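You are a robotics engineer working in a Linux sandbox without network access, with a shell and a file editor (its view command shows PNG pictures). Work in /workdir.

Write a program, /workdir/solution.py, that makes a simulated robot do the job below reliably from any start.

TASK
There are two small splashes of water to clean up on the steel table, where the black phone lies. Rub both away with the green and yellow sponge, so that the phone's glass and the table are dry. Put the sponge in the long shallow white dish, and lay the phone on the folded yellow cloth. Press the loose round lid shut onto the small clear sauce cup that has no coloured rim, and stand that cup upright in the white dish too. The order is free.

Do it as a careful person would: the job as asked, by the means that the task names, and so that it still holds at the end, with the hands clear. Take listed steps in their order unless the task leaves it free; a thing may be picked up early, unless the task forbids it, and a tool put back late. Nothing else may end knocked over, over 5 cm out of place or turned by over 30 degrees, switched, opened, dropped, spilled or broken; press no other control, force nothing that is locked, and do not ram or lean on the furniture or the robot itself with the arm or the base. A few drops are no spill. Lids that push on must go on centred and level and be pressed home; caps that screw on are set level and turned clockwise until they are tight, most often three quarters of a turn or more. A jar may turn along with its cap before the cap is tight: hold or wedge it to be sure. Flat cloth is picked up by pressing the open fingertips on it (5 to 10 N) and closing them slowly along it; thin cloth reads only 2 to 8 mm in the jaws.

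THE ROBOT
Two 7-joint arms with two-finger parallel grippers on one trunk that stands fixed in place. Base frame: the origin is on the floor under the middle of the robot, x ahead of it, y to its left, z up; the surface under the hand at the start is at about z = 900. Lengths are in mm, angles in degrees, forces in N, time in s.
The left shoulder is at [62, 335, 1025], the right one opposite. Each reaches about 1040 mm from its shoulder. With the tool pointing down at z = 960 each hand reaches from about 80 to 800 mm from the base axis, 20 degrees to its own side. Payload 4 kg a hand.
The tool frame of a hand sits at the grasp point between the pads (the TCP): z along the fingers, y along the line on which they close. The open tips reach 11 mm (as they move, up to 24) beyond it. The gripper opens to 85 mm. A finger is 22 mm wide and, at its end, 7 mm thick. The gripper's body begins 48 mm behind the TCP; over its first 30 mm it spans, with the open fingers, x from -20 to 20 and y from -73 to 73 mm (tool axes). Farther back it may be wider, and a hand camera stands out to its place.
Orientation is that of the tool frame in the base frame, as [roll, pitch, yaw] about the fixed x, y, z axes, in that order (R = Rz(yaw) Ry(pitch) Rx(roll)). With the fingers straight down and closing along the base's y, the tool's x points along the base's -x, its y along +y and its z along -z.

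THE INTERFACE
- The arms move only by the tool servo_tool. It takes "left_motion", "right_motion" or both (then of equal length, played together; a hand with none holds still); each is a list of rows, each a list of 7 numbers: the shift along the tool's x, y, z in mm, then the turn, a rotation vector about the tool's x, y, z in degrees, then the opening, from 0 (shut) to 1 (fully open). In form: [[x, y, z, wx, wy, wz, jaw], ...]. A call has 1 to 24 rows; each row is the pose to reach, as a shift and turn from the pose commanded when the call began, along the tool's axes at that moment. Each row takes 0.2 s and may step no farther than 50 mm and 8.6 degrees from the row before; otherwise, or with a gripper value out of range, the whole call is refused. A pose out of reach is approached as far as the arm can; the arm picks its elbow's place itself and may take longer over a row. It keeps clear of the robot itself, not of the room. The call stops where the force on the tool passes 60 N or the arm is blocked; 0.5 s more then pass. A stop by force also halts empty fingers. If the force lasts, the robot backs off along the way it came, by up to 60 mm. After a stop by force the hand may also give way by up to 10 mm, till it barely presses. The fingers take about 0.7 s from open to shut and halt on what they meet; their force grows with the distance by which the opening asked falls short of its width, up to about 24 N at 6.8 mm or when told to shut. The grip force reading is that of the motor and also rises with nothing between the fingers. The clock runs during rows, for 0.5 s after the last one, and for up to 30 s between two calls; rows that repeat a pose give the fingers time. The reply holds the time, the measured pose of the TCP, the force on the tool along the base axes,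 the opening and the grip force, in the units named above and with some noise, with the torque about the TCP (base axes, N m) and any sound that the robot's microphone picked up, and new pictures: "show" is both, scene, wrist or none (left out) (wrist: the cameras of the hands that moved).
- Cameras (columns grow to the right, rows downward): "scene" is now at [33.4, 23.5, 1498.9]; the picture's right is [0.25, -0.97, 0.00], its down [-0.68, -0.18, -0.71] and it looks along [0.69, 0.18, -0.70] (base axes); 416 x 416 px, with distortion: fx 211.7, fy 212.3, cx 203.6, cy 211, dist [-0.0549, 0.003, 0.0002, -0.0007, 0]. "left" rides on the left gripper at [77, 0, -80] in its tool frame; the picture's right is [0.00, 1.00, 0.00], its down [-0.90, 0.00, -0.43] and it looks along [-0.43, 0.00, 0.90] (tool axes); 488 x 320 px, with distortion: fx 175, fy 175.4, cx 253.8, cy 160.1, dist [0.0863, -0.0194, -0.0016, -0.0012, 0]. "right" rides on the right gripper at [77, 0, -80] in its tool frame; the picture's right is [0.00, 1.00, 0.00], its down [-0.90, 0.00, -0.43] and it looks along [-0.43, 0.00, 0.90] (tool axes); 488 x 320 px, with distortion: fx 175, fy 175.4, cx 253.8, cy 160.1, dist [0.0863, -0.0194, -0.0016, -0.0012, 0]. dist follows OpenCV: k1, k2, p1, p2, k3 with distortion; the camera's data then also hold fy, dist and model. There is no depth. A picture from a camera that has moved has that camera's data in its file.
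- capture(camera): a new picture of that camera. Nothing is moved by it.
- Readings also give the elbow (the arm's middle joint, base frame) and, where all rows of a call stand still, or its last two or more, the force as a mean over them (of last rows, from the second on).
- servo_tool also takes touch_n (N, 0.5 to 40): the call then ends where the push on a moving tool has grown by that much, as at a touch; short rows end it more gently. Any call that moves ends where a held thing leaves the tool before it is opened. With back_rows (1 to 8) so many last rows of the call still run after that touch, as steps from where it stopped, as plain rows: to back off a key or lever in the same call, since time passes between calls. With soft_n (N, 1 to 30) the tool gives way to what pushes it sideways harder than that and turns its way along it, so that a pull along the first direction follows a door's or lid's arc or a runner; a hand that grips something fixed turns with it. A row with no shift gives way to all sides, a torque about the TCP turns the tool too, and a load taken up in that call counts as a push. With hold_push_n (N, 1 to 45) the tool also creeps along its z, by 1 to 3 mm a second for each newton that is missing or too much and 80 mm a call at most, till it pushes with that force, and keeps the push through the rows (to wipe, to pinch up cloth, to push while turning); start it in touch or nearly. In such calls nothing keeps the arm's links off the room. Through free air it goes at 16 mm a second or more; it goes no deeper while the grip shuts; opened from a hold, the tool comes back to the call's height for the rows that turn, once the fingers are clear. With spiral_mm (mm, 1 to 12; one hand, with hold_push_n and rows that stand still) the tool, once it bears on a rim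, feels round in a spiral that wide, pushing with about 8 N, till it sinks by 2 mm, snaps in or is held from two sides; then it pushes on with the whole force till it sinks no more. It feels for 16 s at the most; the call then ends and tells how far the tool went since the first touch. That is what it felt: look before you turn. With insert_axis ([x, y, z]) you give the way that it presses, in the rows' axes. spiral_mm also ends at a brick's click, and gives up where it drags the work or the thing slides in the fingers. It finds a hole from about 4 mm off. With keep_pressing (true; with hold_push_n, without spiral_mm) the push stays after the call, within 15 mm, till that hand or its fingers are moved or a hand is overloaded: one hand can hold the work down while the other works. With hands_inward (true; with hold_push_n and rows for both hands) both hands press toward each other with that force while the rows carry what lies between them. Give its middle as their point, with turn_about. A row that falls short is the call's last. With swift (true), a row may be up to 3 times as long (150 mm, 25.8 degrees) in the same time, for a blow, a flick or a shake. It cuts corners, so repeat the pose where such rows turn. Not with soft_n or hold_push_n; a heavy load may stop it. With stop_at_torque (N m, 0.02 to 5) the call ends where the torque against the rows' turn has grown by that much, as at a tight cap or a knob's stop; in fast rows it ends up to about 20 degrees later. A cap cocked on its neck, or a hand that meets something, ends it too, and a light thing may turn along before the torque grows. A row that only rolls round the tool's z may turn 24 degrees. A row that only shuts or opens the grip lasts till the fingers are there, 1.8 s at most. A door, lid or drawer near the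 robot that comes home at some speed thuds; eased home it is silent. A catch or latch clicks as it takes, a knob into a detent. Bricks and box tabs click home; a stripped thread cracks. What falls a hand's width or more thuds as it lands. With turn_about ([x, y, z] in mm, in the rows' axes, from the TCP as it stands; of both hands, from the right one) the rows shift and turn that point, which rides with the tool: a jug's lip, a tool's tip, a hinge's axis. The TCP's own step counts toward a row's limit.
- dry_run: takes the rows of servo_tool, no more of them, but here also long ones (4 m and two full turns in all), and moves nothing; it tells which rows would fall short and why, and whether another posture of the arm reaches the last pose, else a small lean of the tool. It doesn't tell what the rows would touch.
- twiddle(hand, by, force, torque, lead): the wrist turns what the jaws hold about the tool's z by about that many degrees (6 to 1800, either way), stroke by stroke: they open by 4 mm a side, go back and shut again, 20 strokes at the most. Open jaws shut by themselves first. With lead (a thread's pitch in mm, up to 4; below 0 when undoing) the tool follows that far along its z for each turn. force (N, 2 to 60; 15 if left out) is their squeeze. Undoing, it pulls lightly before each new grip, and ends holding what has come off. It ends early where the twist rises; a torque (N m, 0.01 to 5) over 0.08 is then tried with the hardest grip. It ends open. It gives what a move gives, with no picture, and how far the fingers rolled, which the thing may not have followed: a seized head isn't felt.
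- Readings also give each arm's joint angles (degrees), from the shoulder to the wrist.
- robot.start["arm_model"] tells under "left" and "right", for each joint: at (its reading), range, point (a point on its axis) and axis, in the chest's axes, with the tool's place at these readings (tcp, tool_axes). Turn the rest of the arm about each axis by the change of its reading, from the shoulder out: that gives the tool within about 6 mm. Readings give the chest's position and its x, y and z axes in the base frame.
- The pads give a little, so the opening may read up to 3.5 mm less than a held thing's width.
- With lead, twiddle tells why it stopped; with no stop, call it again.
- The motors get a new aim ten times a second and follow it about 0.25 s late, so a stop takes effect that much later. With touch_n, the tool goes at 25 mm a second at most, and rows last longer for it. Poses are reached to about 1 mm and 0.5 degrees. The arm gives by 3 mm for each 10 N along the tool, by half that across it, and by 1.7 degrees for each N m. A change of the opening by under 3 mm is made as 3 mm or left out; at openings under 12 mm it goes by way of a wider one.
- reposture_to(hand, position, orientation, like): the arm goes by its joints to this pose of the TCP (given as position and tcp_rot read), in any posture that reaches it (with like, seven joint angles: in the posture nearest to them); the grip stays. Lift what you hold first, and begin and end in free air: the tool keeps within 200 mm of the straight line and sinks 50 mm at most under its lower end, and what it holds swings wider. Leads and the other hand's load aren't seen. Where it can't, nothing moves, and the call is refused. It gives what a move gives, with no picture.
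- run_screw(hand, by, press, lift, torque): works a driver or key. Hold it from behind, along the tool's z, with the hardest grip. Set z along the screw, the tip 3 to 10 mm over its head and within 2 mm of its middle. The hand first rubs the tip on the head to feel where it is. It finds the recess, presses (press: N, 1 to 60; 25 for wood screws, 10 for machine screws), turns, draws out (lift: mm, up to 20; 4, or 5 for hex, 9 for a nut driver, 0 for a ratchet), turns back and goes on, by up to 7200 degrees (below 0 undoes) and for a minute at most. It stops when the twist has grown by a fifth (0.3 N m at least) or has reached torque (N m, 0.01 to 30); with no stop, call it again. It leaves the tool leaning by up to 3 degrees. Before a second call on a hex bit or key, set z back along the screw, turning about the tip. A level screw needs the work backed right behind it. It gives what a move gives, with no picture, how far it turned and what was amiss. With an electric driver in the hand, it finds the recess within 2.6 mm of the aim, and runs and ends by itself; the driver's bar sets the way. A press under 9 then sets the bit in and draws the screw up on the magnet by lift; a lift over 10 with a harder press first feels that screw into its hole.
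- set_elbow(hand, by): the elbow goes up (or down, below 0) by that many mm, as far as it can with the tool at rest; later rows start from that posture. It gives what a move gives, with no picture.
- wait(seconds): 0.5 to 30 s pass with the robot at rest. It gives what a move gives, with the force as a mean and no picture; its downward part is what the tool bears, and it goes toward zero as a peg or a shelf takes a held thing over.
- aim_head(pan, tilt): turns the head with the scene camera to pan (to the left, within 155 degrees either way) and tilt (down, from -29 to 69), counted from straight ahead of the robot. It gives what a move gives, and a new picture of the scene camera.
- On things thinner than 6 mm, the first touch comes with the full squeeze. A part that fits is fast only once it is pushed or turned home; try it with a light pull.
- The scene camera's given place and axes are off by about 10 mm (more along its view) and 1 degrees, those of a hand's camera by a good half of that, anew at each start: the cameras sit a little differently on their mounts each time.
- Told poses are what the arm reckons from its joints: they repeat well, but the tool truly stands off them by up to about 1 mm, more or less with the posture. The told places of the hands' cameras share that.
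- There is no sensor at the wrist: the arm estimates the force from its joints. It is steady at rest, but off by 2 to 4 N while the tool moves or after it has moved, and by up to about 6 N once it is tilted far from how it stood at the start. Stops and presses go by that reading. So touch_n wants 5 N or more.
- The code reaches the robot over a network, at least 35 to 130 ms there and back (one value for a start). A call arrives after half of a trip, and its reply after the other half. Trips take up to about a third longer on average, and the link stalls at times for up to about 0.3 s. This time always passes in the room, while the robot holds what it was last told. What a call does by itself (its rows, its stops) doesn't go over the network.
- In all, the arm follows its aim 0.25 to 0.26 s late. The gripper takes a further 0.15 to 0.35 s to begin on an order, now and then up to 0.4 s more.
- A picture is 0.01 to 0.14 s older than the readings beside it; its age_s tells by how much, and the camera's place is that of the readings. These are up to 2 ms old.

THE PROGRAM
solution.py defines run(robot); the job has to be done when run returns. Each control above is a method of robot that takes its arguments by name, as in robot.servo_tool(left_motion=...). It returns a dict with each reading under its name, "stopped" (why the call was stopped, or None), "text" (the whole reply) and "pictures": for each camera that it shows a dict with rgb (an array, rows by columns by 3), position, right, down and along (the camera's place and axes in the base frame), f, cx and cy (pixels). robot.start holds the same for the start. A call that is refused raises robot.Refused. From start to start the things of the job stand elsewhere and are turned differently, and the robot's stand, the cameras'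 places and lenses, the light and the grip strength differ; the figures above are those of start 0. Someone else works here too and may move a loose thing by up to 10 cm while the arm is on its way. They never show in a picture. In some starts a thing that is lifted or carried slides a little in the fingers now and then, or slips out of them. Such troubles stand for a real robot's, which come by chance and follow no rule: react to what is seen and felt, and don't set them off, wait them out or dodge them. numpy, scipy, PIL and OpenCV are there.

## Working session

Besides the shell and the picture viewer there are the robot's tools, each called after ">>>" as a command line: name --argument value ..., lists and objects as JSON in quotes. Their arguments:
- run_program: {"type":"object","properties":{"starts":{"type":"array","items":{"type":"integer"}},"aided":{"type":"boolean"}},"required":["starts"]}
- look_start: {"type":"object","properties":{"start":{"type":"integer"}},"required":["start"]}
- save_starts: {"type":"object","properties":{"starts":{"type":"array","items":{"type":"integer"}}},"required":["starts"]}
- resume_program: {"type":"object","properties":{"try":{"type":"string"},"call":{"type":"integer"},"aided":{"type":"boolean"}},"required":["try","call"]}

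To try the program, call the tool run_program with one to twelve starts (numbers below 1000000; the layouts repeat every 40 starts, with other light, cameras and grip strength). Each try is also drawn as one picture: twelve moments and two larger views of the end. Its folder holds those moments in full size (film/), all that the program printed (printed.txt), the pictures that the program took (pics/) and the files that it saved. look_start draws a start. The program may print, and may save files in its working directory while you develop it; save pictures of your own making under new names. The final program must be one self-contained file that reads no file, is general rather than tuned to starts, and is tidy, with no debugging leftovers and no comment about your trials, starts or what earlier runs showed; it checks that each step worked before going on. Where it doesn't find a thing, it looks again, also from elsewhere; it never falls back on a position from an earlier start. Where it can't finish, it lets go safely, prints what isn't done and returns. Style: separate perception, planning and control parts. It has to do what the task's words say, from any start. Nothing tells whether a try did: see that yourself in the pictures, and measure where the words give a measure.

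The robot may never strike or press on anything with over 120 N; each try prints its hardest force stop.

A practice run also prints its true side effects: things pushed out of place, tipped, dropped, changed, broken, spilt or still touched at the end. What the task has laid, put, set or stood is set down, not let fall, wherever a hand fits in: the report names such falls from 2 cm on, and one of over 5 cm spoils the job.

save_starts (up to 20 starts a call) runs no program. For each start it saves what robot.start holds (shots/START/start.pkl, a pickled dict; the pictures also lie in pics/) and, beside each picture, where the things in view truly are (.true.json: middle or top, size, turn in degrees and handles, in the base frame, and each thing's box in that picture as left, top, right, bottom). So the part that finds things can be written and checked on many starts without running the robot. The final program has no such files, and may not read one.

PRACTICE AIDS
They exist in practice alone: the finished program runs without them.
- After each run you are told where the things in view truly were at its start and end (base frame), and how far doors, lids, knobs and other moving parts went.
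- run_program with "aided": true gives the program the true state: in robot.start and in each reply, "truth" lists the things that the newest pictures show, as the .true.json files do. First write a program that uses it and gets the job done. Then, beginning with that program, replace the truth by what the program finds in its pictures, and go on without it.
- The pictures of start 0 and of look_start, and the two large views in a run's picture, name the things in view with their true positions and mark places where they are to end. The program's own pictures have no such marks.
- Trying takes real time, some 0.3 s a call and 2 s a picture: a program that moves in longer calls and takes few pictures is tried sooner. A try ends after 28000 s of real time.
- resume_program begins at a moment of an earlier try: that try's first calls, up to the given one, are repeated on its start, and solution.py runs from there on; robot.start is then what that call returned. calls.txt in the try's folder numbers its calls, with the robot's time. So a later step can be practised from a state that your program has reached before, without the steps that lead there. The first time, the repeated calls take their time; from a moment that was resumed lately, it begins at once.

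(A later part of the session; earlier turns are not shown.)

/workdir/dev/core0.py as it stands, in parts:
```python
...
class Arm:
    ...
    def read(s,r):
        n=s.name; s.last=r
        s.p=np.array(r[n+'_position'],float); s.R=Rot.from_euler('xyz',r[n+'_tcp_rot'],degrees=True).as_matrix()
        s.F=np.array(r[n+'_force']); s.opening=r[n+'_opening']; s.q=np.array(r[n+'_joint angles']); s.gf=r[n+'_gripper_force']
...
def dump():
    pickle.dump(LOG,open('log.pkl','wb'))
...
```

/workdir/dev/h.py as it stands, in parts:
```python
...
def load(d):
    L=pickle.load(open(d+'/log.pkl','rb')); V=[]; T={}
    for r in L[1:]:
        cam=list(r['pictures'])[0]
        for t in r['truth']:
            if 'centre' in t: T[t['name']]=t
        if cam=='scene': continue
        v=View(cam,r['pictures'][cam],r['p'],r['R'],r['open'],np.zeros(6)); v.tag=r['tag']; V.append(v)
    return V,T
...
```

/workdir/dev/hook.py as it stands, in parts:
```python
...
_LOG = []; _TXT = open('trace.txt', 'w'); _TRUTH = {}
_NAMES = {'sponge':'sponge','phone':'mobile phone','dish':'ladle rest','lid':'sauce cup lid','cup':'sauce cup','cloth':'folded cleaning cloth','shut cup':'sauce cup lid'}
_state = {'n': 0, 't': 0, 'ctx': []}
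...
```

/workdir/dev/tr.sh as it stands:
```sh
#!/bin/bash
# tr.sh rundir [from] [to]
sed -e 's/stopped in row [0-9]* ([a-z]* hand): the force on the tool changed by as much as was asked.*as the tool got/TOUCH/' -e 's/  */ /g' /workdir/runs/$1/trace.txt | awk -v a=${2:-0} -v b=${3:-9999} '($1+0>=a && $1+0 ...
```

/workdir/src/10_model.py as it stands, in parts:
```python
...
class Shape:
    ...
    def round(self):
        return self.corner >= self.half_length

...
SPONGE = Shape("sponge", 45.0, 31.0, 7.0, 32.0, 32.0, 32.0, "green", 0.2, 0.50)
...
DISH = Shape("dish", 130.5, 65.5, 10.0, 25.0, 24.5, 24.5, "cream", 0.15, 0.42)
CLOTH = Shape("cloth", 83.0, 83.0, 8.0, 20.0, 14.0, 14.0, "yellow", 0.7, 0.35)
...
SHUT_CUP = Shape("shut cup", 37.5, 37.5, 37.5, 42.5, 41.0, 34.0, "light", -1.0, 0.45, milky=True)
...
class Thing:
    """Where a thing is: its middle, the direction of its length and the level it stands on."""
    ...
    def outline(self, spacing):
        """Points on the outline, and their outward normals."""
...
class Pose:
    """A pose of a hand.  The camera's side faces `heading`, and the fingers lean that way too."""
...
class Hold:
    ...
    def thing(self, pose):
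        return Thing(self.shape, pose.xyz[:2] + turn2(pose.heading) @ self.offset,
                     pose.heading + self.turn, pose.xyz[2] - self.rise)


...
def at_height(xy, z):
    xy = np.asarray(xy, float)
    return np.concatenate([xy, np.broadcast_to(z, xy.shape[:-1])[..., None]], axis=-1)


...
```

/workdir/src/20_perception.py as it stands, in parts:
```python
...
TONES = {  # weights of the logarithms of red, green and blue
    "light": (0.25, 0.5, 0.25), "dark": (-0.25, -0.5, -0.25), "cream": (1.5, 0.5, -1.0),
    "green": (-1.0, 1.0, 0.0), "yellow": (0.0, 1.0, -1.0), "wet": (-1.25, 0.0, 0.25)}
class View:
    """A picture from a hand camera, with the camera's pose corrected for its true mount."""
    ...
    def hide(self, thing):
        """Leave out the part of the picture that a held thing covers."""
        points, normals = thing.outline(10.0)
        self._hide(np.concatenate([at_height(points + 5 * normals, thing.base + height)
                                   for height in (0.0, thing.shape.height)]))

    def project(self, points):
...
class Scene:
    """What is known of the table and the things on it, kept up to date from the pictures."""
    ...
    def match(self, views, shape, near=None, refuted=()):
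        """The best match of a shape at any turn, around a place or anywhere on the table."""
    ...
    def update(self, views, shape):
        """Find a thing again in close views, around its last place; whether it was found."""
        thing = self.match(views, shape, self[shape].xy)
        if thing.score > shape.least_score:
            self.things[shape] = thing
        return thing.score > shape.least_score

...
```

```bash
cd /workdir; ls runs; dev/tr.sh 013_start5 0 301 150 | grep -v "^ *[0-9]* [0-9.]* \. " | head -150
```

```text
002_start1
004_start0
005_start0
006_start0
007_start0
008_start0
009_start0
009_start1
009_start13
009_start3
009_start4
009_start8
010_start0
011_start0
012_start5
013_start5
 0 0.0 begin
 25 42.4 match -> cloth [729.4 160.5] yaw 2 base 900.0 s=0.83 err [-0.6 5.5] z 910.0 tilt 0
 25 42.4 match -> sponge [439.6 -35.9] yaw 144 base 900.0 s=0.72 err [ 4.6 -1.9] z 916.0 tilt None
 25 42.4 match -> phone [ 756.6 -195.9] yaw 26 base 900.0 s=0.83 err [ 6.6 -1.9] z 904.0 tilt 0
 25 42.4 match -> dish [520.6 185.5] yaw 94 base 900.0 s=0.69 err [-2.4 -0.5] z 912.0 tilt 0
 25 42.4 match -> lid [780.7 -19.8] yaw 0 base 900.0 s=0.87 err [0.7 0.2] z 905.0 tilt 0
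 25 42.4 match -> cup [671.4 6.5] yaw 0 base 900.0 s=0.65 err [0.4 0.5] z 920.0 tilt 0
 25 42.4 first_survey -> {'left': array([ 2.5, -3.1, -8.2, -0.4, 0.4, 0.3]), 'right': array([-2.7, 1.8, 0.2, -0.2, -0.3, 0.4])} cloth [726.8 158.6] ya
 25 42.4 inspect lid
 27 76.1 match -> lid [780.5 -19.9] yaw 0 base 900.0 s=0.90 err [0.5 0.1] z 905.0 tilt 0
 27 76.1 inspect cup
 30 87.3 match -> cup [670.4 5.7] yaw 0 base 900.0 s=0.81 err [-0.6 -0.3] z 920.0 tilt 0
 30 87.3 shut_cup
 30 87.3 pick lid 
 33 99.5 match -> lid [780.1 -19.5] yaw 0 base 900.0 s=0.90 err [0.1 0.5] z 905.0 tilt 0
 34 100.7 line_up -> right lean 31.0 heading 30 stretch 647
 39 108.0 truth moved sauce cup lid [780.0, -20.0, 905.0] -> [780.0, -20.0, 939.0] 0
 41 108.8 see_hold -> off [-1. -0.1] turn 0.0 w 77.7 lid [780. -20.2] yaw 30 base 934.6 s=1.00 err [-0. -0.2] z 938.0 tilt 0
 41 108.8 fit_lid
 42 108.8 see_hold -> off [-0.9 -0.3] turn 0.0 w 77.7 lid [780.1 -20.3] yaw 30 base 934.6 s=1.00 err [ 0.1 -0.3] z 938.0 tilt 0
 42 108.8 sight cup lid [670.4 5.7] yaw 30 base 933.0 s=1.00 err [-109.6 25.7] z 938.0 tilt 0
 43 110.4 truth moved sauce cup lid [780.0, -20.0, 938.0] -> [780.0, -20.0, 953.0] 0
 44 112.4 truth moved sauce cup lid [780.0, -20.0, 953.0] -> [625.0, -73.0, 954.0] 0
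 45 112.4 see_hold -> off [-0.6 -0.1] turn 0.0 w 77.7 lid [625. -72.1] yaw 30 base 949.6 s=1.00 err [-0. 0.9] z 954.0 tilt 0
 45 112.4 match -> cup [671.7 7.2] yaw -0 base 900.0 s=0.79 err [0.7 1.2] z 920.0 tilt 0
 47 115.3 truth moved sauce cup lid [625.0, -72.0, 954.0] -> [671.0, 7.0, 953.0] 0
 48 115.3 see_hold -> off [-1.4 -0.4] turn 0.0 w 77.7 lid [671.5 6.8] yaw 30 base 949.4 s=1.00 err [-0.5 0.8] z 954.0 tilt 0
 51 118.4 truth moved sauce cup lid [671.0, 8.0, 954.0] -> [672.0, 7.0, 945.0] 0
 52 120.5 lower -> 6.0
 52 120.5 !! Trouble('the lid did not sit down level on the cup')
 52 120.5 recover
 52 120.5 let_go
 52 120.5 set_aside
 53 121.4 truth moved sauce cup lid [672.0, 7.0, 943.0] -> [671.0, 7.0, 953.0] 1
 54 123.0 truth moved sauce cup lid [671.0, 7.0, 953.0] -> [580.0, -59.0, 954.0] 2
 54 123.0 set_down lid [580. -60.] yaw 30 base 900.0 s=1.00 err [ 0. -1.] z 954.0 tilt 2
 55 125.4 truth moved sauce cup lid [580.0, -59.0, 954.0] -> [580.0, -60.0, 913.0] 1
 56 128.3 truth moved sauce cup lid [580.0, -60.0, 913.0] -> [580.0, -59.0, 905.0] 0
 56 128.3 lower -> 0.6
 80 165.8 match -> cloth [727.4 152.9] yaw 0 base 900.0 s=0.92 err [-2.6 -2.1] z 910.0 tilt 0
 80 165.8 match -> dish [522.6 185.9] yaw 94 base 900.0 s=0.72 err [-0.4 -0.1] z 912.0 tilt 0
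 80 165.8 match -> sponge [435.9 -33.5] yaw 143 base 900.0 s=0.89 err [0.9 0.5] z 916.0 tilt None
 80 165.8 match -> phone [ 750.5 -193.6] yaw 26 base 900.0 s=0.90 err [0.5 0.4] z 904.0 tilt 0
 80 165.8 match -> lid [581.1 -60.2] yaw 0 base 900.0 s=0.81 err [ 0.1 -0.2] z 905.0 tilt 0
 80 165.8 match -> cup [671.5 6.2] yaw 0 base 900.0 s=0.68 err [0.5 0.2] z 920.0 tilt 0
 80 165.8 inspect lid
 82 198.6 match -> lid [581. -60.1] yaw -0 base 900.0 s=0.90 err [ 0. -0.1] z 905.0 tilt 0
 82 198.6 inspect cup
 85 208.6 match -> cup [670.4 5.8] yaw -0 base 900.0 s=0.81 err [-0.6 -0.2] z 920.0 tilt 0
 85 208.6 shut_cup
 85 208.6 pick lid 
 88 220.1 match -> lid [580.8 -59.8] yaw 0 base 900.0 s=0.88 err [-0.2 0.2] z 905.0 tilt 0
 89 221.2 line_up -> right lean 26.0 heading 30 stretch 484
 94 228.5 truth moved sauce cup lid [580.0, -60.0, 905.0] -> [581.0, -60.0, 939.0] 1
 96 230.0 see_hold -> off [-0.8 0.3] turn 0.0 w 77.7 lid [580.6 -58.8] yaw 30 base 934.0 s=1.00 err [0.6 0.2] z 938.0 tilt 0
 96 230.0 fit_lid
 97 230.0 see_hold -> off [-0.9 0. ] turn 0.0 w 77.7 lid [580.6 -59. ] yaw 30 base 934.0 s=1.00 err [0.6 1. ] z 938.0 tilt 0
 97 230.0 sight cup lid [670.4 5.8] yaw 30 base 933.0 s=1.00 err [90.4 65.8] z 938.0 tilt 0
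 98 231.5 truth moved sauce cup lid [580.0, -60.0, 938.0] -> [580.0, -59.0, 953.0] 0
 99 232.4 truth moved sauce cup lid [580.0, -59.0, 953.0] -> [593.0, -40.0, 953.0] 0
100 232.4 see_hold -> off [-0.9 0.2] turn 0.0 w 77.7 lid [592.8 -39.1] yaw 30 base 949.0 s=1.00 err [-0.2 0.9] z 953.0 tilt 0
100 232.4 match -> cup [671.7 6.8] yaw -0 base 900.0 s=0.78 err [0.7 0.8] z 920.0 tilt 0
102 235.3 truth moved sauce cup lid [593.0, -40.0, 953.0] -> [671.0, 7.0, 953.0] 0
103 235.3 see_hold -> off [-0.9 0.1] turn 0.0 w 77.7 lid [671.3 6.9] yaw 30 base 949.3 s=1.00 err [ 0.3 -0.1] z 953.0 tilt 0
106 238.4 truth moved sauce cup lid [672.0, 6.0, 953.0] -> [672.0, 7.0, 945.0] 0
107 241.0 truth moved sauce cup lid [672.0, 7.0, 945.0] -> [672.0, 7.0, 939.0] 0
107 241.0 lower -> 2.6
115 252.0 stow_cup
115 252.0 pick shut cup 
118 262.6 match -> shut cup [671.1 6.5] yaw 0 base 900.0 s=0.88 err [-0.9 -0.5] z 938.0 tilt 0
119 263.7 line_up -> left lean 26.0 heading -30 stretch 589
124 271.0 truth moved sauce cup [672.0, 6.0, 920.0] -> [671.0, 7.0, 954.0] 0
124 271.0 truth moved sauce cup lid [672.0, 6.0, 938.0] -> [671.0, 7.0, 973.0] 0
126 271.9 see_hold -> off [-0.7 -0.2] turn 0.0 w 77.7 shut cup [671.4 7. ] yaw -30 base 934.5 s=1.00 err [-0.6 -0. ] z 973.0 tilt 1
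127 271.9 see_hold -> off [-0.8 -0.3] turn 0.0 w 77.7 shut cup [671.3 6.9] yaw -30 base 934.5 s=1.00 err [-0.7 -0.1] z 973.0 tilt 1
127 271.9 sight dish shut cup [518.8 243.8] yaw 349 base 904.0 s=1.00 err [-153.2 236.8] z 973.0 tilt 1
128 273.7 truth moved sauce cup [672.0, 7.0, 954.0] -> [672.0, 6.0, 965.0] 0
128 273.7 truth moved sauce cup lid [672.0, 7.0, 973.0] -> [672.0, 6.0, 984.0] 0
129 277.1 truth moved sauce cup [672.0, 6.0, 965.0] -> [459.0, 243.0, 963.0] 1
129 277.1 truth moved sauce cup lid [672.0, 6.0, 984.0] -> [459.0, 243.0, 982.0] 1
130 277.1 see_hold -> off [-1.2 0.1] turn 0.0 w 77.7 shut cup [458. 243.6] yaw -11 base 944.0 s=1.00 err [-1. -0.4] z 982.0 tilt 1
130 277.1 match -> dish [519.8 219.3] yaw 94 base 900.0 s=0.46 err [-3.2 33.3] z 912.0 tilt 0
130 277.1 sight dish shut cup [515.7 277.2] yaw 349 base 904.0 s=1.00 err [56.7 33.2] z 982.0 tilt 1
131 280.2 truth moved sauce cup [459.0, 244.0, 963.0] -> [460.0, 244.0, 974.0] 0
131 280.2 truth moved sauce cup lid [459.0, 244.0, 982.0] -> [459.0, 244.0, 993.0] 0
132 281.3 truth moved sauce cup [460.0, 244.0, 974.0] -> [457.0, 277.0, 974.0] 1
132 281.3 truth moved sauce cup lid [459.0, 244.0, 993.0] -> [457.0, 277.0, 992.0] 1
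133 281.3 see_hold -> off [-0.8 -0.4] turn 0.0 w 77.7 shut cup [455.8 276.7] yaw -11 base 954.2 s=1.00 err [-1.2 -0.3] z 992.0 tilt 1
133 281.3 match -> dish [520.2 220.4] yaw 94 base 900.0 s=0.56 err [-2.8 34.4] z 912.0 tilt 0
135 285.8 truth moved sauce cup [457.0, 276.0, 974.0] -> [518.0, 279.0, 954.0] 0
135 285.8 truth moved sauce cup lid [457.0, 277.0, 993.0] -> [518.0, 279.0, 973.0] 0
136 285.8 see_hold -> off [-1.2 -0.2] turn 0.0 w 77.7 shut cup [516.4 278.6] yaw -11 base 934.7 s=1.00 err [-1.6 -0.4] z 973.0 tilt 0
138 287.7 set_down shut cup [516.3 278.3] yaw 349 base 904.0 s=1.00 err [-1.7 -0.7] z 973.0 tilt 0
139 289.4 truth moved sauce cup [518.0, 279.0, 954.0] -> [518.0, 279.0, 933.0] 0
139 289.4 truth moved sauce cup lid [518.0, 279.0, 973.0] -> [518.0, 279.0, 952.0] 0
140 292.5 truth moved sauce cup [518.0, 279.0, 933.0] -> [518.0, 278.0, 924.0] 0
140 292.5 truth moved sauce cup lid [518.0, 279.0, 952.0] -> [518.0, 278.0, 942.0] 0
140 292.5 lower -> 0.1
143 295.7 match -> shut cup [516.2 278.1] yaw 0 base 904.0 s=0.55 err [-1.8 0.1] z 942.0 tilt 0
143 295.7 wipe_up
143 295.7 pick sponge 
146 304.3 match -> sponge [435.1 -34.7] yaw 143 base 900.0 s=0.91 err [ 0.1 -0.7] z 916.0 tilt None
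147 306.9 line_up -> right lean 20.0 heading -37 stretch 505
152 314.0 truth moved sponge [436.0, -34.0, 916.0] -> [436.0, -35.0, 943.0] 
153 314.9 truth moved sponge [436.0, -35.0, 943.0] -> [444.0, -41.0, 944.0] 
154 314.9 see_hold -> off [9.3 2.5] turn -0.2 w 46.0 sponge [448. -40.9] yaw -37 base 934.6 s=1.00 err [4. 0.1] z 944.0 tilt None
154 314.9 rub_phone
155 314.9 see_hold -> off [ 9.1 -1.9] turn 0.5 w 46.0 sponge [445.2 -44.4] yaw -36 base 934.6 s=1.00 err [ 1.2 -3.4] z 944.0 tilt None
155 314.9 sight phone sponge [ 750.5 -193.6] yaw 15 base 909.0 s=1.00 err [ 306.5 -152.6] z 944.0 tilt None
156 317.3 truth moved sponge [444.0, -41.0, 944.0] -> [444.0, -41.0, 954.0] 
157 320.2 truth moved sponge [444.0, -41.0, 954.0] -> [683.0, -79.0, 954.0] 
158 320.2 see_hold -> None
158 320.2 !! Trouble('the sponge is not in the hand')
158 320.2 recover
158 320.2 let_go
158 320.2 set_aside
160 323.3 truth moved sponge [682.0, -78.0, 954.0] -> [606.0, -30.0, 945.0] 
160 323.3 set_down sponge [610. -30.] yaw 30 base 900.0 s=1.00 err [4. 0.] z 945.0 tilt None
161 325.1 truth moved sponge [606.0, -30.0, 945.0] -> [608.0, -30.0, 918.0] 
162 328.2 lower -> 2.4
186 367.3 match -> cloth [727.1 155.2] yaw 0 base 900.0 s=0.92 err [-2.9 0.2] z 910.0 tilt 0
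186 367.3 match -> dish [522.2 185.4] yaw 94 base 900.0 s=0.65 err [-0.8 -0.6] z 912.0 tilt 0
186 367.3 match -> sponge [606.3 -29.7] yaw 30 base 900.0 s=0.89 err [-0.7 0.3] z 916.0 tilt None
186 367.3 match -> phone [ 748.8 -193.7] yaw 26 base 900.0 s=0.89 err [-1.2 0.3] z 904.0 tilt 0
186 367.3 match -> shut cup [516.9 277.2] yaw 0 base 904.0 s=0.46 err [-1.1 -0.8] z 942.0 tilt 0
186 367.3 inspect shut cup
189 399.2 match -> shut cup [517.2 281. ] yaw 0 base 904.0 s=0.53 err [-0.8 3. ] z 942.0 tilt 0
189 399.2 wipe_up
189 399.2 pick sponge 
192 408.3 match -> sponge [606.6 -29.8] yaw 30 base 900.0 s=0.90 err [-0.4 0.2] z 916.0 tilt None
193 412.5 line_up -> right lean 20.0 heading 30 stretch 552
198 419.8 truth moved sponge [608.0, -29.0, 916.0] -> [608.0, -29.0, 943.0] 
200 420.6 see_hold -> off [ 9.1 -2.1] turn 0.2 w 45.1 sponge [611.4 -29.3] yaw 30 base 933.9 s=1.00 err [ 3.4 -0.3] z 944.0 tilt None
200 420.6 rub_phone
201 420.6 see_hold -> off [9.1 2.6] turn -0.3 w 45.1 sponge [609.1 -25.3] yaw 30 base 933.9 s=1.00 err [1.1 3.7] z 944.0 tilt None
201 420.6 sight phone sponge [ 748.8 -193.7] yaw 15 base 909.0 s=1.00 err [ 140.8 -164.7] z 944.0 tilt None
202 423.0 truth moved sponge [608.0, -29.0, 944.0] -> [608.0, -29.0, 956.0] 
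203 424.5 truth moved sponge [608.0, -29.0, 956.0] -> [681.0, -84.0, 954.0] 
204 424.5 see_hold -> None
204 424.5 !! Trouble('the sponge is not in the hand')
204 424.5 recover
204 424.5 let_go
204 424.5 set_aside
206 428.0 truth moved sponge [681.0, -84.0, 954.0] -> [640.0, -35.0, 945.0] 
206 428.0 set_down sponge [640. -30.] yaw 30 base 900.0 s=1.00 err [0. 5.] z 945.0 tilt None
207 429.8 truth moved sponge [640.0, -35.0, 945.0] -> [639.0, -34.0, 918.0] 
208 432.6 lower -> 2.5
232 471.6 match -> cloth [727.2 155.5] yaw 1 base 900.0 s=0.92 err [-2.8 0.5] z 910.0 tilt 0
232 471.6 match -> dish [522.3 185.3] yaw 94 base 900.0 s=0.68 err [-0.7 -0.7] z 912.0 tilt 0
232 471.6 match -> sponge [636.8 -33.5] yaw 30 base 900.0 s=0.88 err [-1.2 0.5] z 916.0 tilt None
```

```bash
cd /workdir; dev/tr.sh 013_start5 301 2000 150 | grep -v "^ *[0-9]* [0-9.]* \. " | head -90; cat runs/013_start5/printed.txt; ls runs/013_start5/pics | wc -l
```

```text
301 640.1 truth moved sponge [511.0, -154.0, 946.0] -> [511.0, -153.0, 919.0] 
302 642.9 lower -> 2.0
306 656.0 truth moved sponge [512.0, -154.0, 916.0] -> [510.0, -153.0, 945.0] 
308 656.8 see_hold -> off [ 8.8 -2.4] turn 0.8 w 45.6 sponge [ 514.8 -155.3] yaw 16 base 934.1 s=1.00 err [ 3.8 -1.3] z 945.0 tilt None
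309 656.8 see_hold -> off [8.6 2.9] turn 0.4 w 45.6 sponge [ 513.2 -150.3] yaw 15 base 934.1 s=1.00 err [2.2 3.7] z 945.0 tilt None
309 656.8 sight dish sponge [524.9 145.4] yaw 364 base 904.0 s=1.00 err [ 13.9 299.4] z 945.0 tilt None
310 659.6 truth moved sponge [511.0, -154.0, 945.0] -> [511.0, -154.0, 956.0] 
311 662.9 truth moved sponge [511.0, -154.0, 956.0] -> [463.0, 143.0, 955.0] 
312 662.9 see_hold -> off [ 8.6 -2.3] turn 0.6 w 45.6 sponge [465.9 140.8] yaw 4 base 944.8 s=1.00 err [ 2.9 -2.2] z 955.0 tilt None
312 662.9 match -> dish [489.7 212.1] yaw 93 base 900.0 s=0.31 err [-33.3 26.1] z 912.0 tilt 0
314 667.5 truth moved sponge [463.0, 143.0, 955.0] -> [523.0, 146.0, 956.0] 
315 667.5 see_hold -> off [8.6 2.8] turn 0.3 w 45.6 sponge [524.9 149.4] yaw 3 base 945.5 s=1.00 err [1.9 2.4] z 956.0 tilt None
315 667.5 match -> dish [521.3 209.4] yaw 94 base 900.0 s=0.48 err [-1.7 23.4] z 912.0 tilt 0
315 667.5 sight dish sponge [523.9 169.5] yaw 364 base 904.0 s=1.00 err [ 0.9 22.5] z 956.0 tilt None
316 671.1 truth moved sponge [523.0, 147.0, 956.0] -> [522.0, 147.0, 967.0] 
317 672.3 truth moved sponge [522.0, 147.0, 967.0] -> [470.0, 136.0, 966.0] 
318 672.3 see_hold -> off [8.6 3.1] turn 0.2 w 45.6 sponge [472.4 139.4] yaw 3 base 955.6 s=1.00 err [2.4 3.4] z 966.0 tilt None
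318 672.3 match -> dish [497.2 210.7] yaw 95 base 900.0 s=0.47 err [-25.8 24.7] z 912.0 tilt 0
318 672.3 sight dish sponge [500.3 170.8] yaw 365 base 904.0 s=1.00 err [30.3 34.8] z 966.0 tilt None
319 675.8 truth moved sponge [470.0, 136.0, 966.0] -> [470.0, 136.0, 976.0] 
320 677.0 truth moved sponge [470.0, 136.0, 976.0] -> [498.0, 168.0, 975.0] 
321 677.0 see_hold -> off [8.6 2.6] turn 0.1 w 45.6 sponge [500.1 170.9] yaw 4 base 964.6 s=1.00 err [2.1 2.9] z 975.0 tilt None
321 677.0 match -> dish [509.1 204.3] yaw 101 base 900.0 s=0.58 err [-13.9 18.3] z 912.0 tilt 0
321 677.0 sight dish sponge [516.4 164.9] yaw 371 base 904.0 s=1.00 err [18.4 -3.1] z 975.0 tilt None
322 681.7 truth moved sponge [498.0, 168.0, 975.0] -> [498.0, 168.0, 985.0] 
323 683.0 truth moved sponge [498.0, 168.0, 985.0] -> [463.0, 132.0, 986.0] 
324 683.0 see_hold -> off [ 8.4 -2.5] turn 0.3 w 45.6 sponge [465.8 129.7] yaw 10 base 975.3 s=1.00 err [ 2.8 -2.3] z 986.0 tilt None
324 683.0 match -> dish [487.4 203. ] yaw 97 base 900.0 s=0.48 err [-35.6 17. ] z 912.0 tilt 0
324 683.0 sight dish sponge [489.8 183.1] yaw 367 base 904.0 s=1.00 err [26.8 51.1] z 986.0 tilt None
325 686.0 truth moved sponge [463.0, 132.0, 986.0] -> [463.0, 132.0, 995.0] 
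326 686.8 truth moved sponge [463.0, 132.0, 995.0] -> [458.0, 133.0, 997.0] 
327 686.8 see_hold -> off [ 7.8 -3.1] turn 0.5 w 45.6 sponge [459.8 130.4] yaw 7 base 986.3 s=1.00 err [ 1.8 -2.6] z 997.0 tilt None
327 686.8 match -> dish [489.8 204.2] yaw 96 base 900.0 s=0.46 err [-33.2 18.2] z 912.0 tilt 0
329 691.7 truth moved sponge [457.0, 134.0, 996.0] -> [494.0, 149.0, 952.0] 
330 691.7 see_hold -> off [8.1 2.1] turn 0.0 w 45.6 sponge [495.3 151.6] yaw 5 base 941.1 s=1.00 err [2.3 3.6] z 951.0 tilt None
332 694.3 truth moved sponge [493.0, 148.0, 952.0] -> [494.0, 145.0, 952.0] 
332 694.3 set_down sponge [495.6 146.5] yaw 366 base 904.0 s=1.00 err [1.6 1.5] z 952.0 tilt None
333 696.4 truth moved sponge [494.0, 145.0, 952.0] -> [494.0, 144.0, 932.0] 
333 696.4 truth moved sauce cup [518.0, 278.0, 924.0] -> [515.0, 276.0, 924.0] 0
333 696.4 truth moved sauce cup lid [518.0, 278.0, 942.0] -> [515.0, 276.0, 942.0] 0
333 696.4 lower -> 14.2
333 696.4 !! Trouble('the sponge did not come to rest at the expected height')
333 696.4 recover
333 696.4 let_go
333 696.4 set_aside
334 697.6 truth moved sponge [494.0, 144.0, 932.0] -> [494.0, 144.0, 951.0] 
335 700.2 truth moved sponge [494.0, 144.0, 951.0] -> [609.0, -33.0, 951.0] 
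335 700.2 set_down sponge [610. -30.] yaw 30 base 900.0 s=1.00 err [1. 3.] z 951.0 tilt None
336 702.2 truth moved sponge [609.0, -33.0, 951.0] -> [610.0, -32.0, 919.0] 
337 705.3 truth moved sponge [610.0, -32.0, 919.0] -> [609.0, -32.0, 916.0] 
337 705.3 lower -> 1.9
361 745.4 match -> cloth [727. 154.9] yaw 1 base 900.0 s=0.92 err [-3. -0.1] z 910.0 tilt 0
361 745.4 match -> dish [520.2 184.5] yaw 93 base 900.0 s=0.67 err [-0.8 -0.5] z 912.0 tilt 0
361 745.4 match -> sponge [607.8 -32.6] yaw 31 base 900.0 s=0.89 err [-1.2 0.4] z 916.0 tilt None
361 745.4 match -> phone [ 749.2 -193.6] yaw 26 base 900.0 s=0.89 err [-0.8 0.4] z 904.0 tilt 0
361 745.4 match -> shut cup [514.4 275.5] yaw 0 base 904.0 s=0.49 err [-0.6 -0.5] z 942.0 tilt 0
361 745.4 inspect shut cup
364 783.5 match -> shut cup [515.2 276.2] yaw -0 base 904.0 s=0.55 err [0.2 0.2] z 942.0 tilt 0
364 783.5 wipe_up
364 783.5 pick sponge 
367 793.1 match -> sponge [609.5 -32. ] yaw 30 base 900.0 s=0.90 err [0.5 1. ] z 916.0 tilt None
368 797.7 line_up -> right lean 26.0 heading 30 stretch 519
373 805.6 truth moved sponge [610.0, -33.0, 916.0] -> [609.0, -32.0, 942.0] 
374 807.1 truth moved sponge [609.0, -32.0, 942.0] -> [610.0, -31.0, 945.0] 
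375 807.1 see_hold -> None
375 807.1 !! Trouble('the sponge is not in the hand')
375 807.1 recover
375 807.1 let_go
375 807.1 set_aside
377 809.9 truth moved sponge [610.0, -31.0, 945.0] -> [639.0, -30.0, 944.0] 
377 809.9 set_down sponge [640. -30.] yaw 30 base 900.0 s=1.00 err [1. 0.] z 944.0 tilt None
378 811.7 truth moved sponge [639.0, -30.0, 944.0] -> [640.0, -31.0, 918.0] 
379 814.6 lower -> 2.4
403 853.2 match -> cloth [727.4 154.7] yaw 1 base 900.0 s=0.92 err [-2.6 -0.3] z 910.0 tilt 0
403 853.2 match -> dish [520.3 184.6] yaw 93 base 900.0 s=0.68 err [-0.7 -0.4] z 912.0 tilt 0
403 853.2 match -> sponge [638.8 -30.4] yaw 30 base 900.0 s=0.89 err [-0.2 0.6] z 916.0 tilt None
403 853.2 match -> phone [ 749.6 -193.4] yaw 26 base 900.0 s=0.90 err [-0.4 0.6] z 904.0 tilt 0
403 853.2 match -> shut cup [514.6 275.6] yaw -0 base 904.0 s=0.47 err [-0.4 -0.4] z 942.0 tilt 0
403 853.2 inspect shut cup
406 890.9 match -> shut cup [515.3 276.7] yaw 0 base 904.0 s=0.54 err [0.3 0.7] z 942.0 tilt 0
406 890.9 wipe_up
406 890.9 pick sponge 
409 899.8 match -> sponge [639.8 -30.1] yaw 30 base 900.0 s=0.89 err [0.8 0.9] z 916.0 tilt None
410 903.2 line_up -> right lean 26.0 heading 30 stretch 545
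415 910.4 truth moved sponge [640.0, -30.0, 916.0] -> [641.0, -30.0, 943.0] 
417 911.3 see_hold -> off [8.8 2.9] turn 0.2 w 46.0 sponge [641. -26.4] yaw 30 base 934.7 s=1.00 err [1. 3.6] z 945.0 tilt None
418 911.3 see_hold -> off [8.8 2.8] turn 0.2 w 46.0 sponge [641.1 -26.5] yaw 30 base 934.7 s=1.00 err [1.1 3.5] z 945.0 tilt None
418 911.3 sight dish sponge [522.5 144.7] yaw 363 base 904.0 s=1.00 err [-117.5 174.7] z 945.0 tilt None
419 913.5 truth moved sponge [640.0, -30.0, 945.0] -> [640.0, -29.0, 955.0] 
420 916.4 truth moved sponge [640.0, -29.0, 955.0] -> [462.0, 141.0, 955.0] 
Trouble: the lid did not sit down level on the cup.
Trouble: the sponge is not in the hand.
Trouble: the sponge is not in the hand.
Trouble: the sponge did not come to rest at the expected height.
Trouble: the sponge is not in the hand.
Trouble: the cloth is not where it was.
Trouble: the cloth is not where it was.
Trouble: the cloth is not where it was.
Trouble: the cloth is not where it was.
Trouble: the cloth is not where it was.
Not done: the result is not checked.
410
```

```bash
cd /workdir; ls runs/013_start5/pics | head -8; cat dev/sheet.py; cat > dev/L.py <<'EOF'
"""offline harness: load the looks of a run as Views"""
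import pickle, glob, sys, os, numpy as np, cv2
from PIL import Image
_src=''.join(open(f).read() for f in sorted(glob.glob('/workdir/src/*.py')))
import types
S=types.ModuleType('S'); sys.modules['S']=S; exec(compile(_src,'solution_src','exec'),S.__dict__)
globals().update({k:v for k,v in S.__dict__.items() if not k.startswith('__')})
np.set_printoptions(suppress=True, linewidth=200, precision=1)
NAMES={'sponge':'sponge','phone':'mobile phone','dish':'ladle rest','lid':'sauce cup lid','cup':'sauce cup','cloth':'folded cleaning cloth','shut cup':'sauce cup lid'}
class Run:
    def __init__(s,name):
        s.dir=glob.glob(f'/workdir/runs/{name}*')[0]
        s.log=pickle.load(open(s.dir+'/log.pkl','rb'))
        s.files=[f for f in sorted(glob.glob(s.dir+'/pics/*.png'),key=lambda f:int(os.path.basename(f).split('_')[0])) if not os.path.basename(f).startswith('000_') and 'scene' not in f]
        assert len(s.files)==len(s.log),(len(s.files),len(s.log))
        s.byn={e['n']:i for i,e in enumerate(s.log)}
    def rgb(s,n): return np.array(Image.open(s.files[s.byn[n]]).convert('RGB'))
    def e(s,n): return s.log[s.byn[n]]
    def view(s,n,mount=None):
        e=s.e(n); pic=dict(e['pic'],rgb=s.rgb(n))
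        if mount is None: mount=[x['mount'] for x in s.log if x['hand']==e['hand']][-1]
        return View(e['hand'],pic,e['pose'][0],e['tool'],e['opening'],mount)
    def pose(s,n): return Pose(*s.e(n)['pose'])
    def truth(s,n,shape): return s.e(n)['truth'].get(NAMES[shape.name])
    def ns(s,ctx=None): return [e['n'] for e in s.log if ctx is None or ctx in e['ctx']]
def sheet(ims,out,ncols=3,scale=1.0):
    ims=[cv2.resize(i,None,fx=scale,fy=scale,interpolation=cv2.INTER_CUBIC) if scale!=1 else i for i in ims]
    h=max(i.shape[0] for i in ims); w=max(i.shape[1] for i in ims)
    o=np.zeros((h*((len(ims)+ncols-1)//ncols),w*ncols,3),np.uint8)
    for k,i in enumerate(ims):
        if i.ndim==2: i=np.dstack([i]*3)
        o[k//ncols*h:k//ncols*h+i.shape[0],k%ncols*w:k%ncols*w+i.shape[1]]=i
    Image.fromarray(o).save(out)
def label(im,t):
    im=np.ascontiguousarray(im); cv2.putText(im,str(t),(4,14),0,0.45,(255,0,0),1); return im
def draw(im,view,thing,col=(255,0,0),z=None):
    u,v=view.project(at_height(thing.outline(6.0)[0],thing.base+(thing.shape.top if z is None else z)))
    for a,b in zip(u,v):
        if 0<=a<im.shape[1] and 0<=b<im.shape[0]: im[int(b),int(a)]=col
    return im
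EOF
cat > /tmp/a.py <<'EOF'
import sys; sys.path.insert(0,'/workdir/dev')
from L import *
r=Run('013')
print(r.truth(130,DISH), r.truth(130,SPONGE), r.truth(130,CLOTH))
sheet([label(r.rgb(n),n) for n in (130,133,136,143,154,158,312,315,321)],'/tmp/s.png')
EOF
python /tmp/a.py
```

```text
000_left.json
000_left.png
000_right.json
000_right.png
000_scene.json
000_scene.png
008_left.json
008_left.png
import sys,cv2,glob,numpy as np,os
# sheet.py out scale ncols files...
out=sys.argv[1]; sc=float(sys.argv[2]); n=int(sys.argv[3])
ims=[]
for f in sys.argv[4:]:
    im=cv2.imread(f); im=cv2.resize(im,None,fx=sc,fy=sc,interpolation=cv2.INTER_CUBIC if sc>1 else cv2.INTER_AREA)
    cv2.putText(im,os.path.basename(f)[:-4],(4,16),0,0.55,(0,255,255),2); ims.append(im)
H=max(i.shape[0] for i in ims);W=max(i.shape[1] for i in ims)
ims=[cv2.copyMakeBorder(i,0,H-i.shape[0],0,W-i.shape[1],0) for i in ims]
while len(ims)%n: ims.append(ims[0]*0)
cv2.imwrite(out,np.vstack([np.hstack(ims[i:i+n]) for i in range(0,len(ims),n)]))
{'name': 'ladle rest', 'centre': [523.0, 186.0, 912.0], 'size': [130.0, 260.0, 25.0], 'yaw': -176.0, 'tilt': 0, 'foot_top_z': [900.0, 925.0]} {'name': 'sponge', 'centre': [435.0, -34.0, 916.0], 'corners': [[489.0, -37.0, 917.0], [417.0, 17.0, 929.0], [381.0, -31.0, 903.0], [453.0, -85.0, 903.0]], 'top_z': 932.0} {'name': 'folded cleaning cloth', 'centre': [730.0, 155.0, 910.0], 'size': [161.0, 168.0, 20.0], 'yaw': -90.0, 'tilt': 0, 'foot_top_z': [899.0, 921.0]}
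```

View /tmp/s.png

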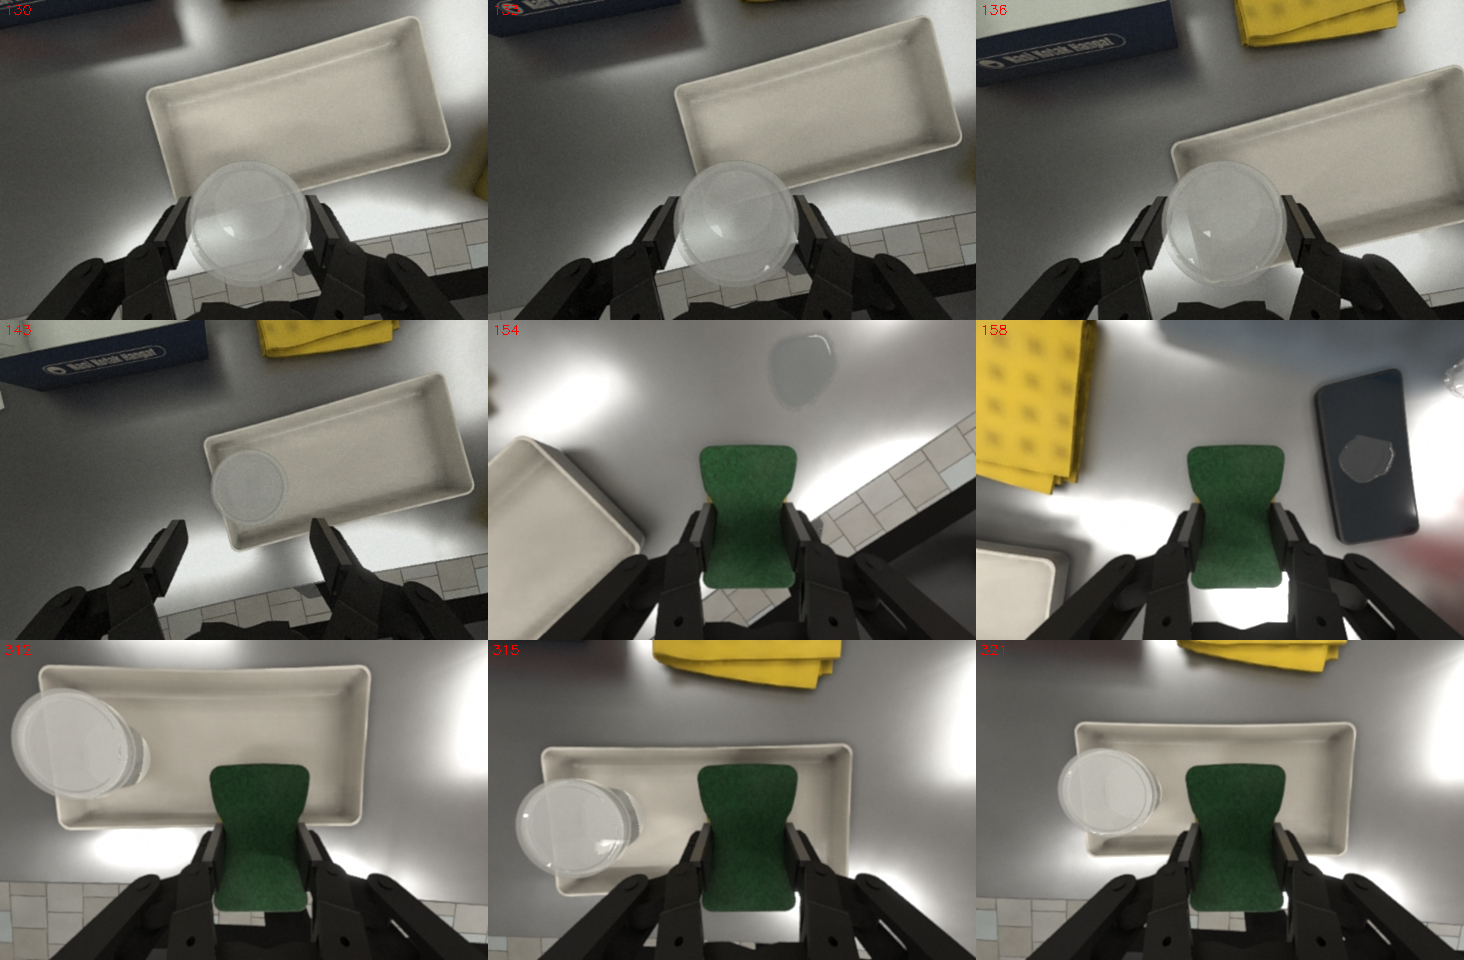

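```bash
cd /workdir; cat > /tmp/a.py <<'EOF'
import sys; sys.path.insert(0,'/workdir/dev')
from L import *
r=Run('013')
ims=[]
def g(x,lo,hi): return np.uint8(np.clip((x-lo)/(hi-lo),0,1)*255)
for n in (133,315,r.ns('begin')[1],r.ns('begin')[8]):
    v=r.view(n)
    ims+= [label(r.rgb(n),n), g(v.colours@np.float32((1,0,-1)),-0.1,0.25), g(v.colours@np.float32((1.5,.5,-1)),-0.6,1)]
sheet(ims,'/tmp/s.png')
EOF
python /tmp/a.py; ls runs/009_start0; sed -n 1,40p dev/h.py
```

```text
calls.txt
film
film.png
log.pkl
m.pkl
pics
printed.txt
solution.py
import pickle,glob,sys,time,os
exec(open('/workdir/src/10_model.py').read()); exec(open('/workdir/src/20_perception.py').read())
np.set_printoptions(suppress=True,linewidth=200,precision=2)
NAMES={'sponge':'sponge','phone':'mobile phone','dish':'ladle rest','lid':'sauce cup lid','cup':'sauce cup','cloth':'folded cleaning cloth','shut cup':'sauce cup lid'}
def load(d):
    L=pickle.load(open(d+'/log.pkl','rb')); V=[]; T={}
    for r in L[1:]:
        cam=list(r['pictures'])[0]
        for t in r['truth']:
            if 'centre' in t: T[t['name']]=t
        if cam=='scene': continue
        v=View(cam,r['pictures'][cam],r['p'],r['R'],r['open'],np.zeros(6)); v.tag=r['tag']; V.append(v)
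    return V,T
def err(th,T):
    if th is None: return 'NONE'
    t=T[NAMES[th.shape.name]]; s=f"{th.shape.name} {th.score:.2f} {np.round(th.xy-t['centre'][:2],1)}"
    if 'yaw' in t and th.shape in (PHONE,DISH): s+=f" {wrap(th.yaw-t['yaw']-90,180):.1f}"
    return s
def show(im): return np.clip(im,0,255).astype('u1')[::-1,::-1]
```

View /tmp/s.png

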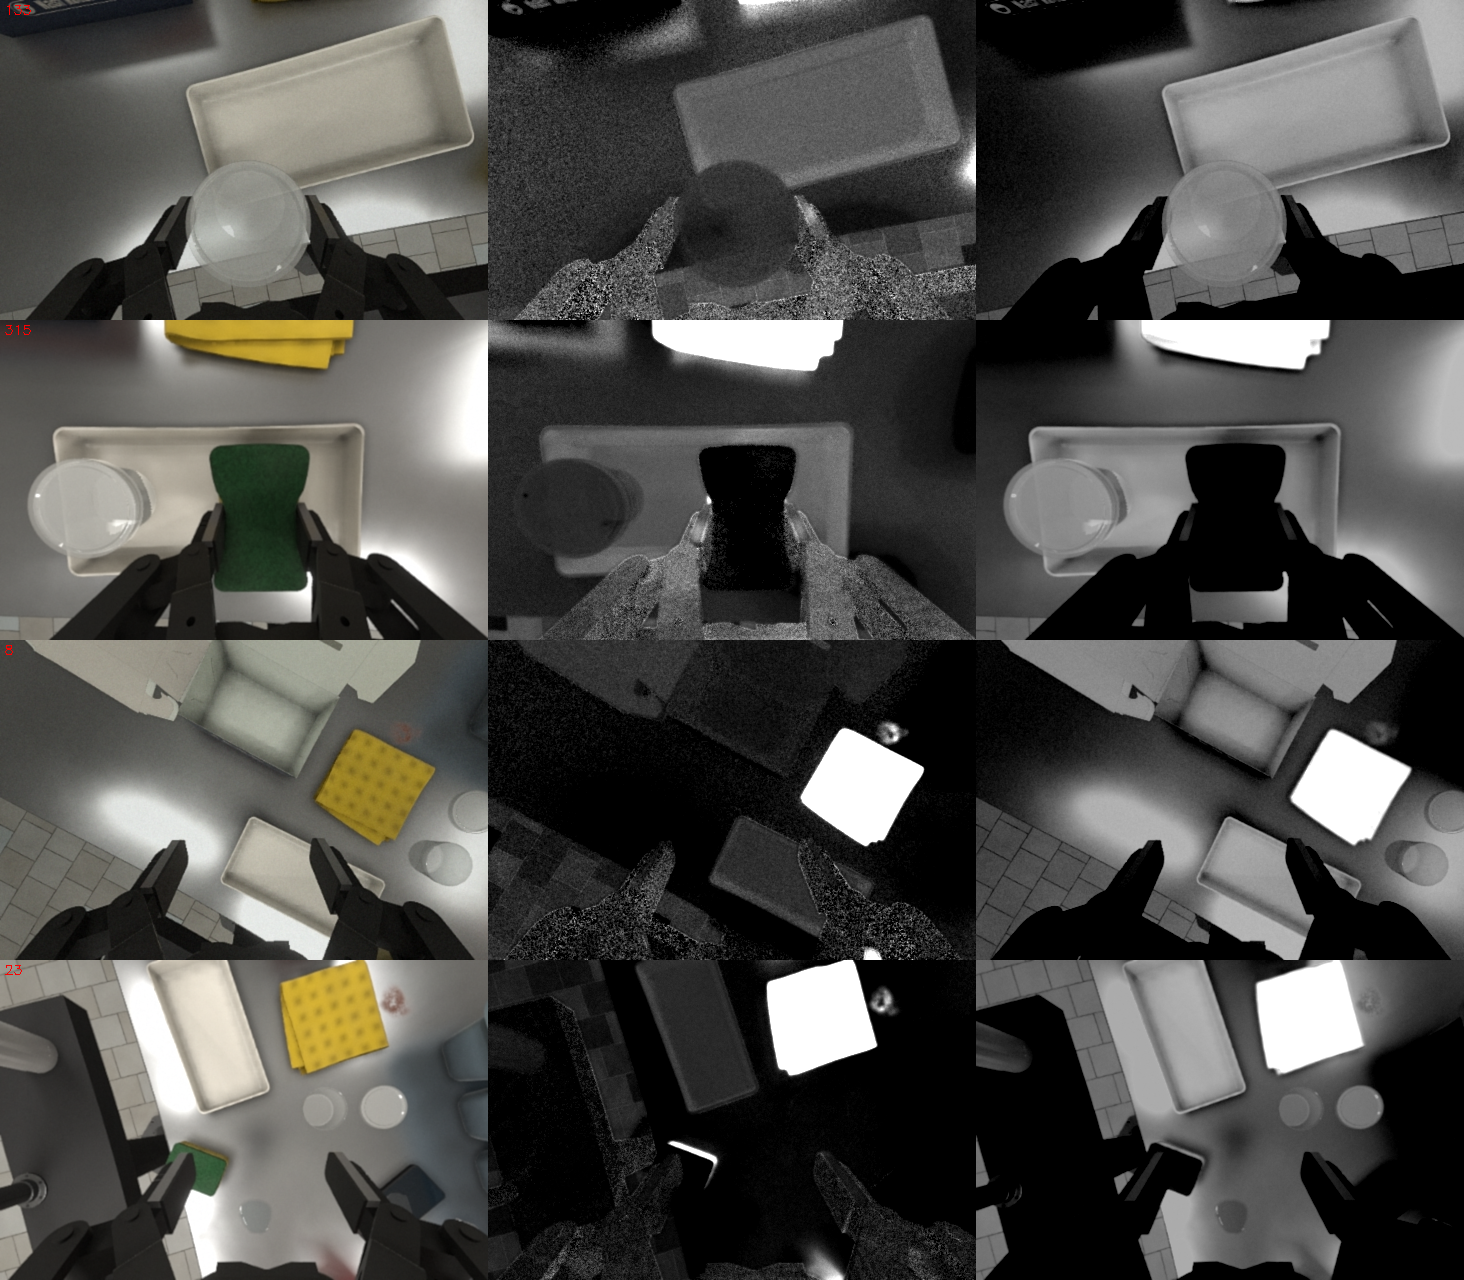

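```bash
cd /workdir; cat >> dev/L.py <<'EOF'
def load009(d):
    L=pickle.load(open(d+'/log.pkl','rb')); V=[]; T={}
    M=pickle.load(open(d+'/m.pkl','rb'))
    for r in L[1:]:
        cam=list(r['pictures'])[0]
        for t in r['truth']:
            if 'centre' in t: T[t['name']]=t
        if cam=='scene': continue
        V.append((cam,r))
    return V,T,M
EOF
cat > /tmp/a.py <<'EOF'
import sys; sys.path.insert(0,'/workdir/dev')
from L import *
V,T,M=load009('runs/009_start0'); print(type(M), M if not isinstance(M,tuple) else [type(m) for m in M]); print([r['tag'] for c,r in V])
EOF
python /tmp/a.py | cut -c1-900; cat dev/t1.py | head -30
```

```text
<class 'dict'> {'left': array([-4. ,  1. , -3.3,  0.2, -0.4,  0.3]), 'right': array([ 4.4, -1.6,  1.5,  0.6,  0.3,  0. ])}
['survey', 'survey', 'survey', 'survey', 'survey', 'sauce cup', 'sauce cup lid', 'mobile phone', 'sponge', 'survey', 'survey', 'survey', 'survey', 'survey', 'sauce cup', 'ladle rest']
from h import *
ims=[]
for d in sorted(glob.glob('../runs/009_*')):
    V,T=load(d); S=[v for v in V if v.tag=='survey']; t0=time.time()
    th=[]
    for s in (CLOTH,SPONGE,PHONE,DISH): th.append(search(S,s,WORK_AREA,th))
    print(d,'coarse',*[err(t,T) for t in th],'second dish',round(search(S,DISH,WORK_AREA,th).score,2),sep=' | ')
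    t1=time.time(); M=calibrate(S,th[1:]); t2=time.time()
    for v in V: v.set_mount(M[v.hand])
    print('  ',M)
    th=[refine(S,match_near(S,t,20,2.5,4)) for t in th]
    tm=TableMap(S,th)
    for s in (LID,CUP): th.append(refine(S,search(S,s,WORK_AREA,th,tm)))
    M=calibrate(S,th[1:])
    for v in V: v.set_mount(M[v.hand])
    print('  ',M)
    th=[refine(S,t) for t in th]
    print('   fine',*[err(t,T) for t in th],sep=' | ')
    sp,sc=find_splash(S,th,tm); G=Grid(WORK_AREA,2.5)
    print('   splash',sp.xy,round(sp.score,2),'second',sc[np.linalg.norm(G.xy-sp.xy,axis=-1)>60].max().round(2),'rel lid',sp.xy-T['sauce cup lid']['centre'][:2], 'next lid/cup',[round(search(S,s,WORK_AREA,th,tm).score,2) for s in (LID,CUP)],'front',tm.front)
    tm.add(th+[sp])
    ims.append(np.vstack([show(sc*500+(tm._openness>.55)*40),show(tm._room*3+(tm._room>0)*60)]))
    o=[]
    for t in th:
        for v in V:
            if v.tag==NAMES[t.shape.name]: o.append(err(refine([v],match_near([v],t,20,2.0,4)),T))
    print('   close',*o,sep=' | ')
    print('   t',round(t1-t0,1),round(t2-t1,1),round(time.time()-t2,1))
cv2.imwrite('v.png',np.vstack([np.hstack(ims[:3]),np.hstack(ims[3:])]))
```

```bash
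cd /workdir; cat > /tmp/a.py <<'EOF'
import sys; sys.path.insert(0,'/workdir/dev')
from L import *
cases=[]
for d in sorted(glob.glob('runs/009_*')):
    V,T,M=load009(d)
    for cam,r in V:
        v=View(cam,r['pictures'][cam],r['p'],r['R'],r['open'],M[cam]); cases.append((d[-2:]+r['tag'][:4],v,T['ladle rest']))
r=Run('013')
for n in r.ns():
    if 'recover' in r.e(n)['ctx'] or n>440: continue
    v=r.view(n); t=r.truth(n,DISH)
    if t is None: continue
    ctx=r.e(n)['ctx']
    if 'sight' in ctx:
        sh=SPONGE if 'wipe_up' in ctx else SHUT_CUP if 'stow_cup' in ctx else None
        if sh:
            tt=r.truth(n,sh); v.hide(Thing(sh,np.array(tt['centre'][:2]),r.pose(n).heading,tt['centre'][2]-(16 if sh is SPONGE else 38)))
    cases.append((n,v,t))
good=[]
for tag,v,t in cases:
    th=Thing(DISH,np.array(t['centre'][:2]),t['yaw']+90)
    pts=at_height(th.outline(8.0)[0],924); u,w=v.project(pts[None]); sh=cv2.remap(v.clear,u,w,0).mean()
    if sh>0.5: good.append((tag,v,th,sh))
print(len(good))
pickle.dump(good,open('/tmp/dish.pkl','wb'))
for a,b,con in ((1,1,0.15),(2,.3,0.05),(3,.3,0.05),(3,0,0.0),(3,0,-1),(2,0,-1),(2,.15,-1)):
    S.TONES['cream']=(a+b/4,b/2,-a+b/4); D=replace(DISH,contrast=con); S.DISH=D
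    sc=Scene(); E=[];Z=[]
    for tag,v,th,sh in good:
        m=sc.match([v],D,th.xy+[20,-10]); E.append(np.linalg.norm(m.xy-th.xy)); Z.append(m.score)
    E=np.array(E);Z=np.array(Z)
    print(a,b,con,'bad',(E>5).sum(),'med err %.1f'%np.median(E),'p90 %.1f'%np.percentile(E,90),'score min/10/50',np.percentile(Z,[0,10,50]).round(2).tolist(),[(good[i][0],round(E[i]),round(Z[i],2)) for i in np.where(E>5)[0]][:6])
EOF
time python /tmp/a.py | cut -c1-400
```

```text
Still running in the background as job /tmp/bash_jobs.1000/f2fa2df67166 (pid 2841).
```

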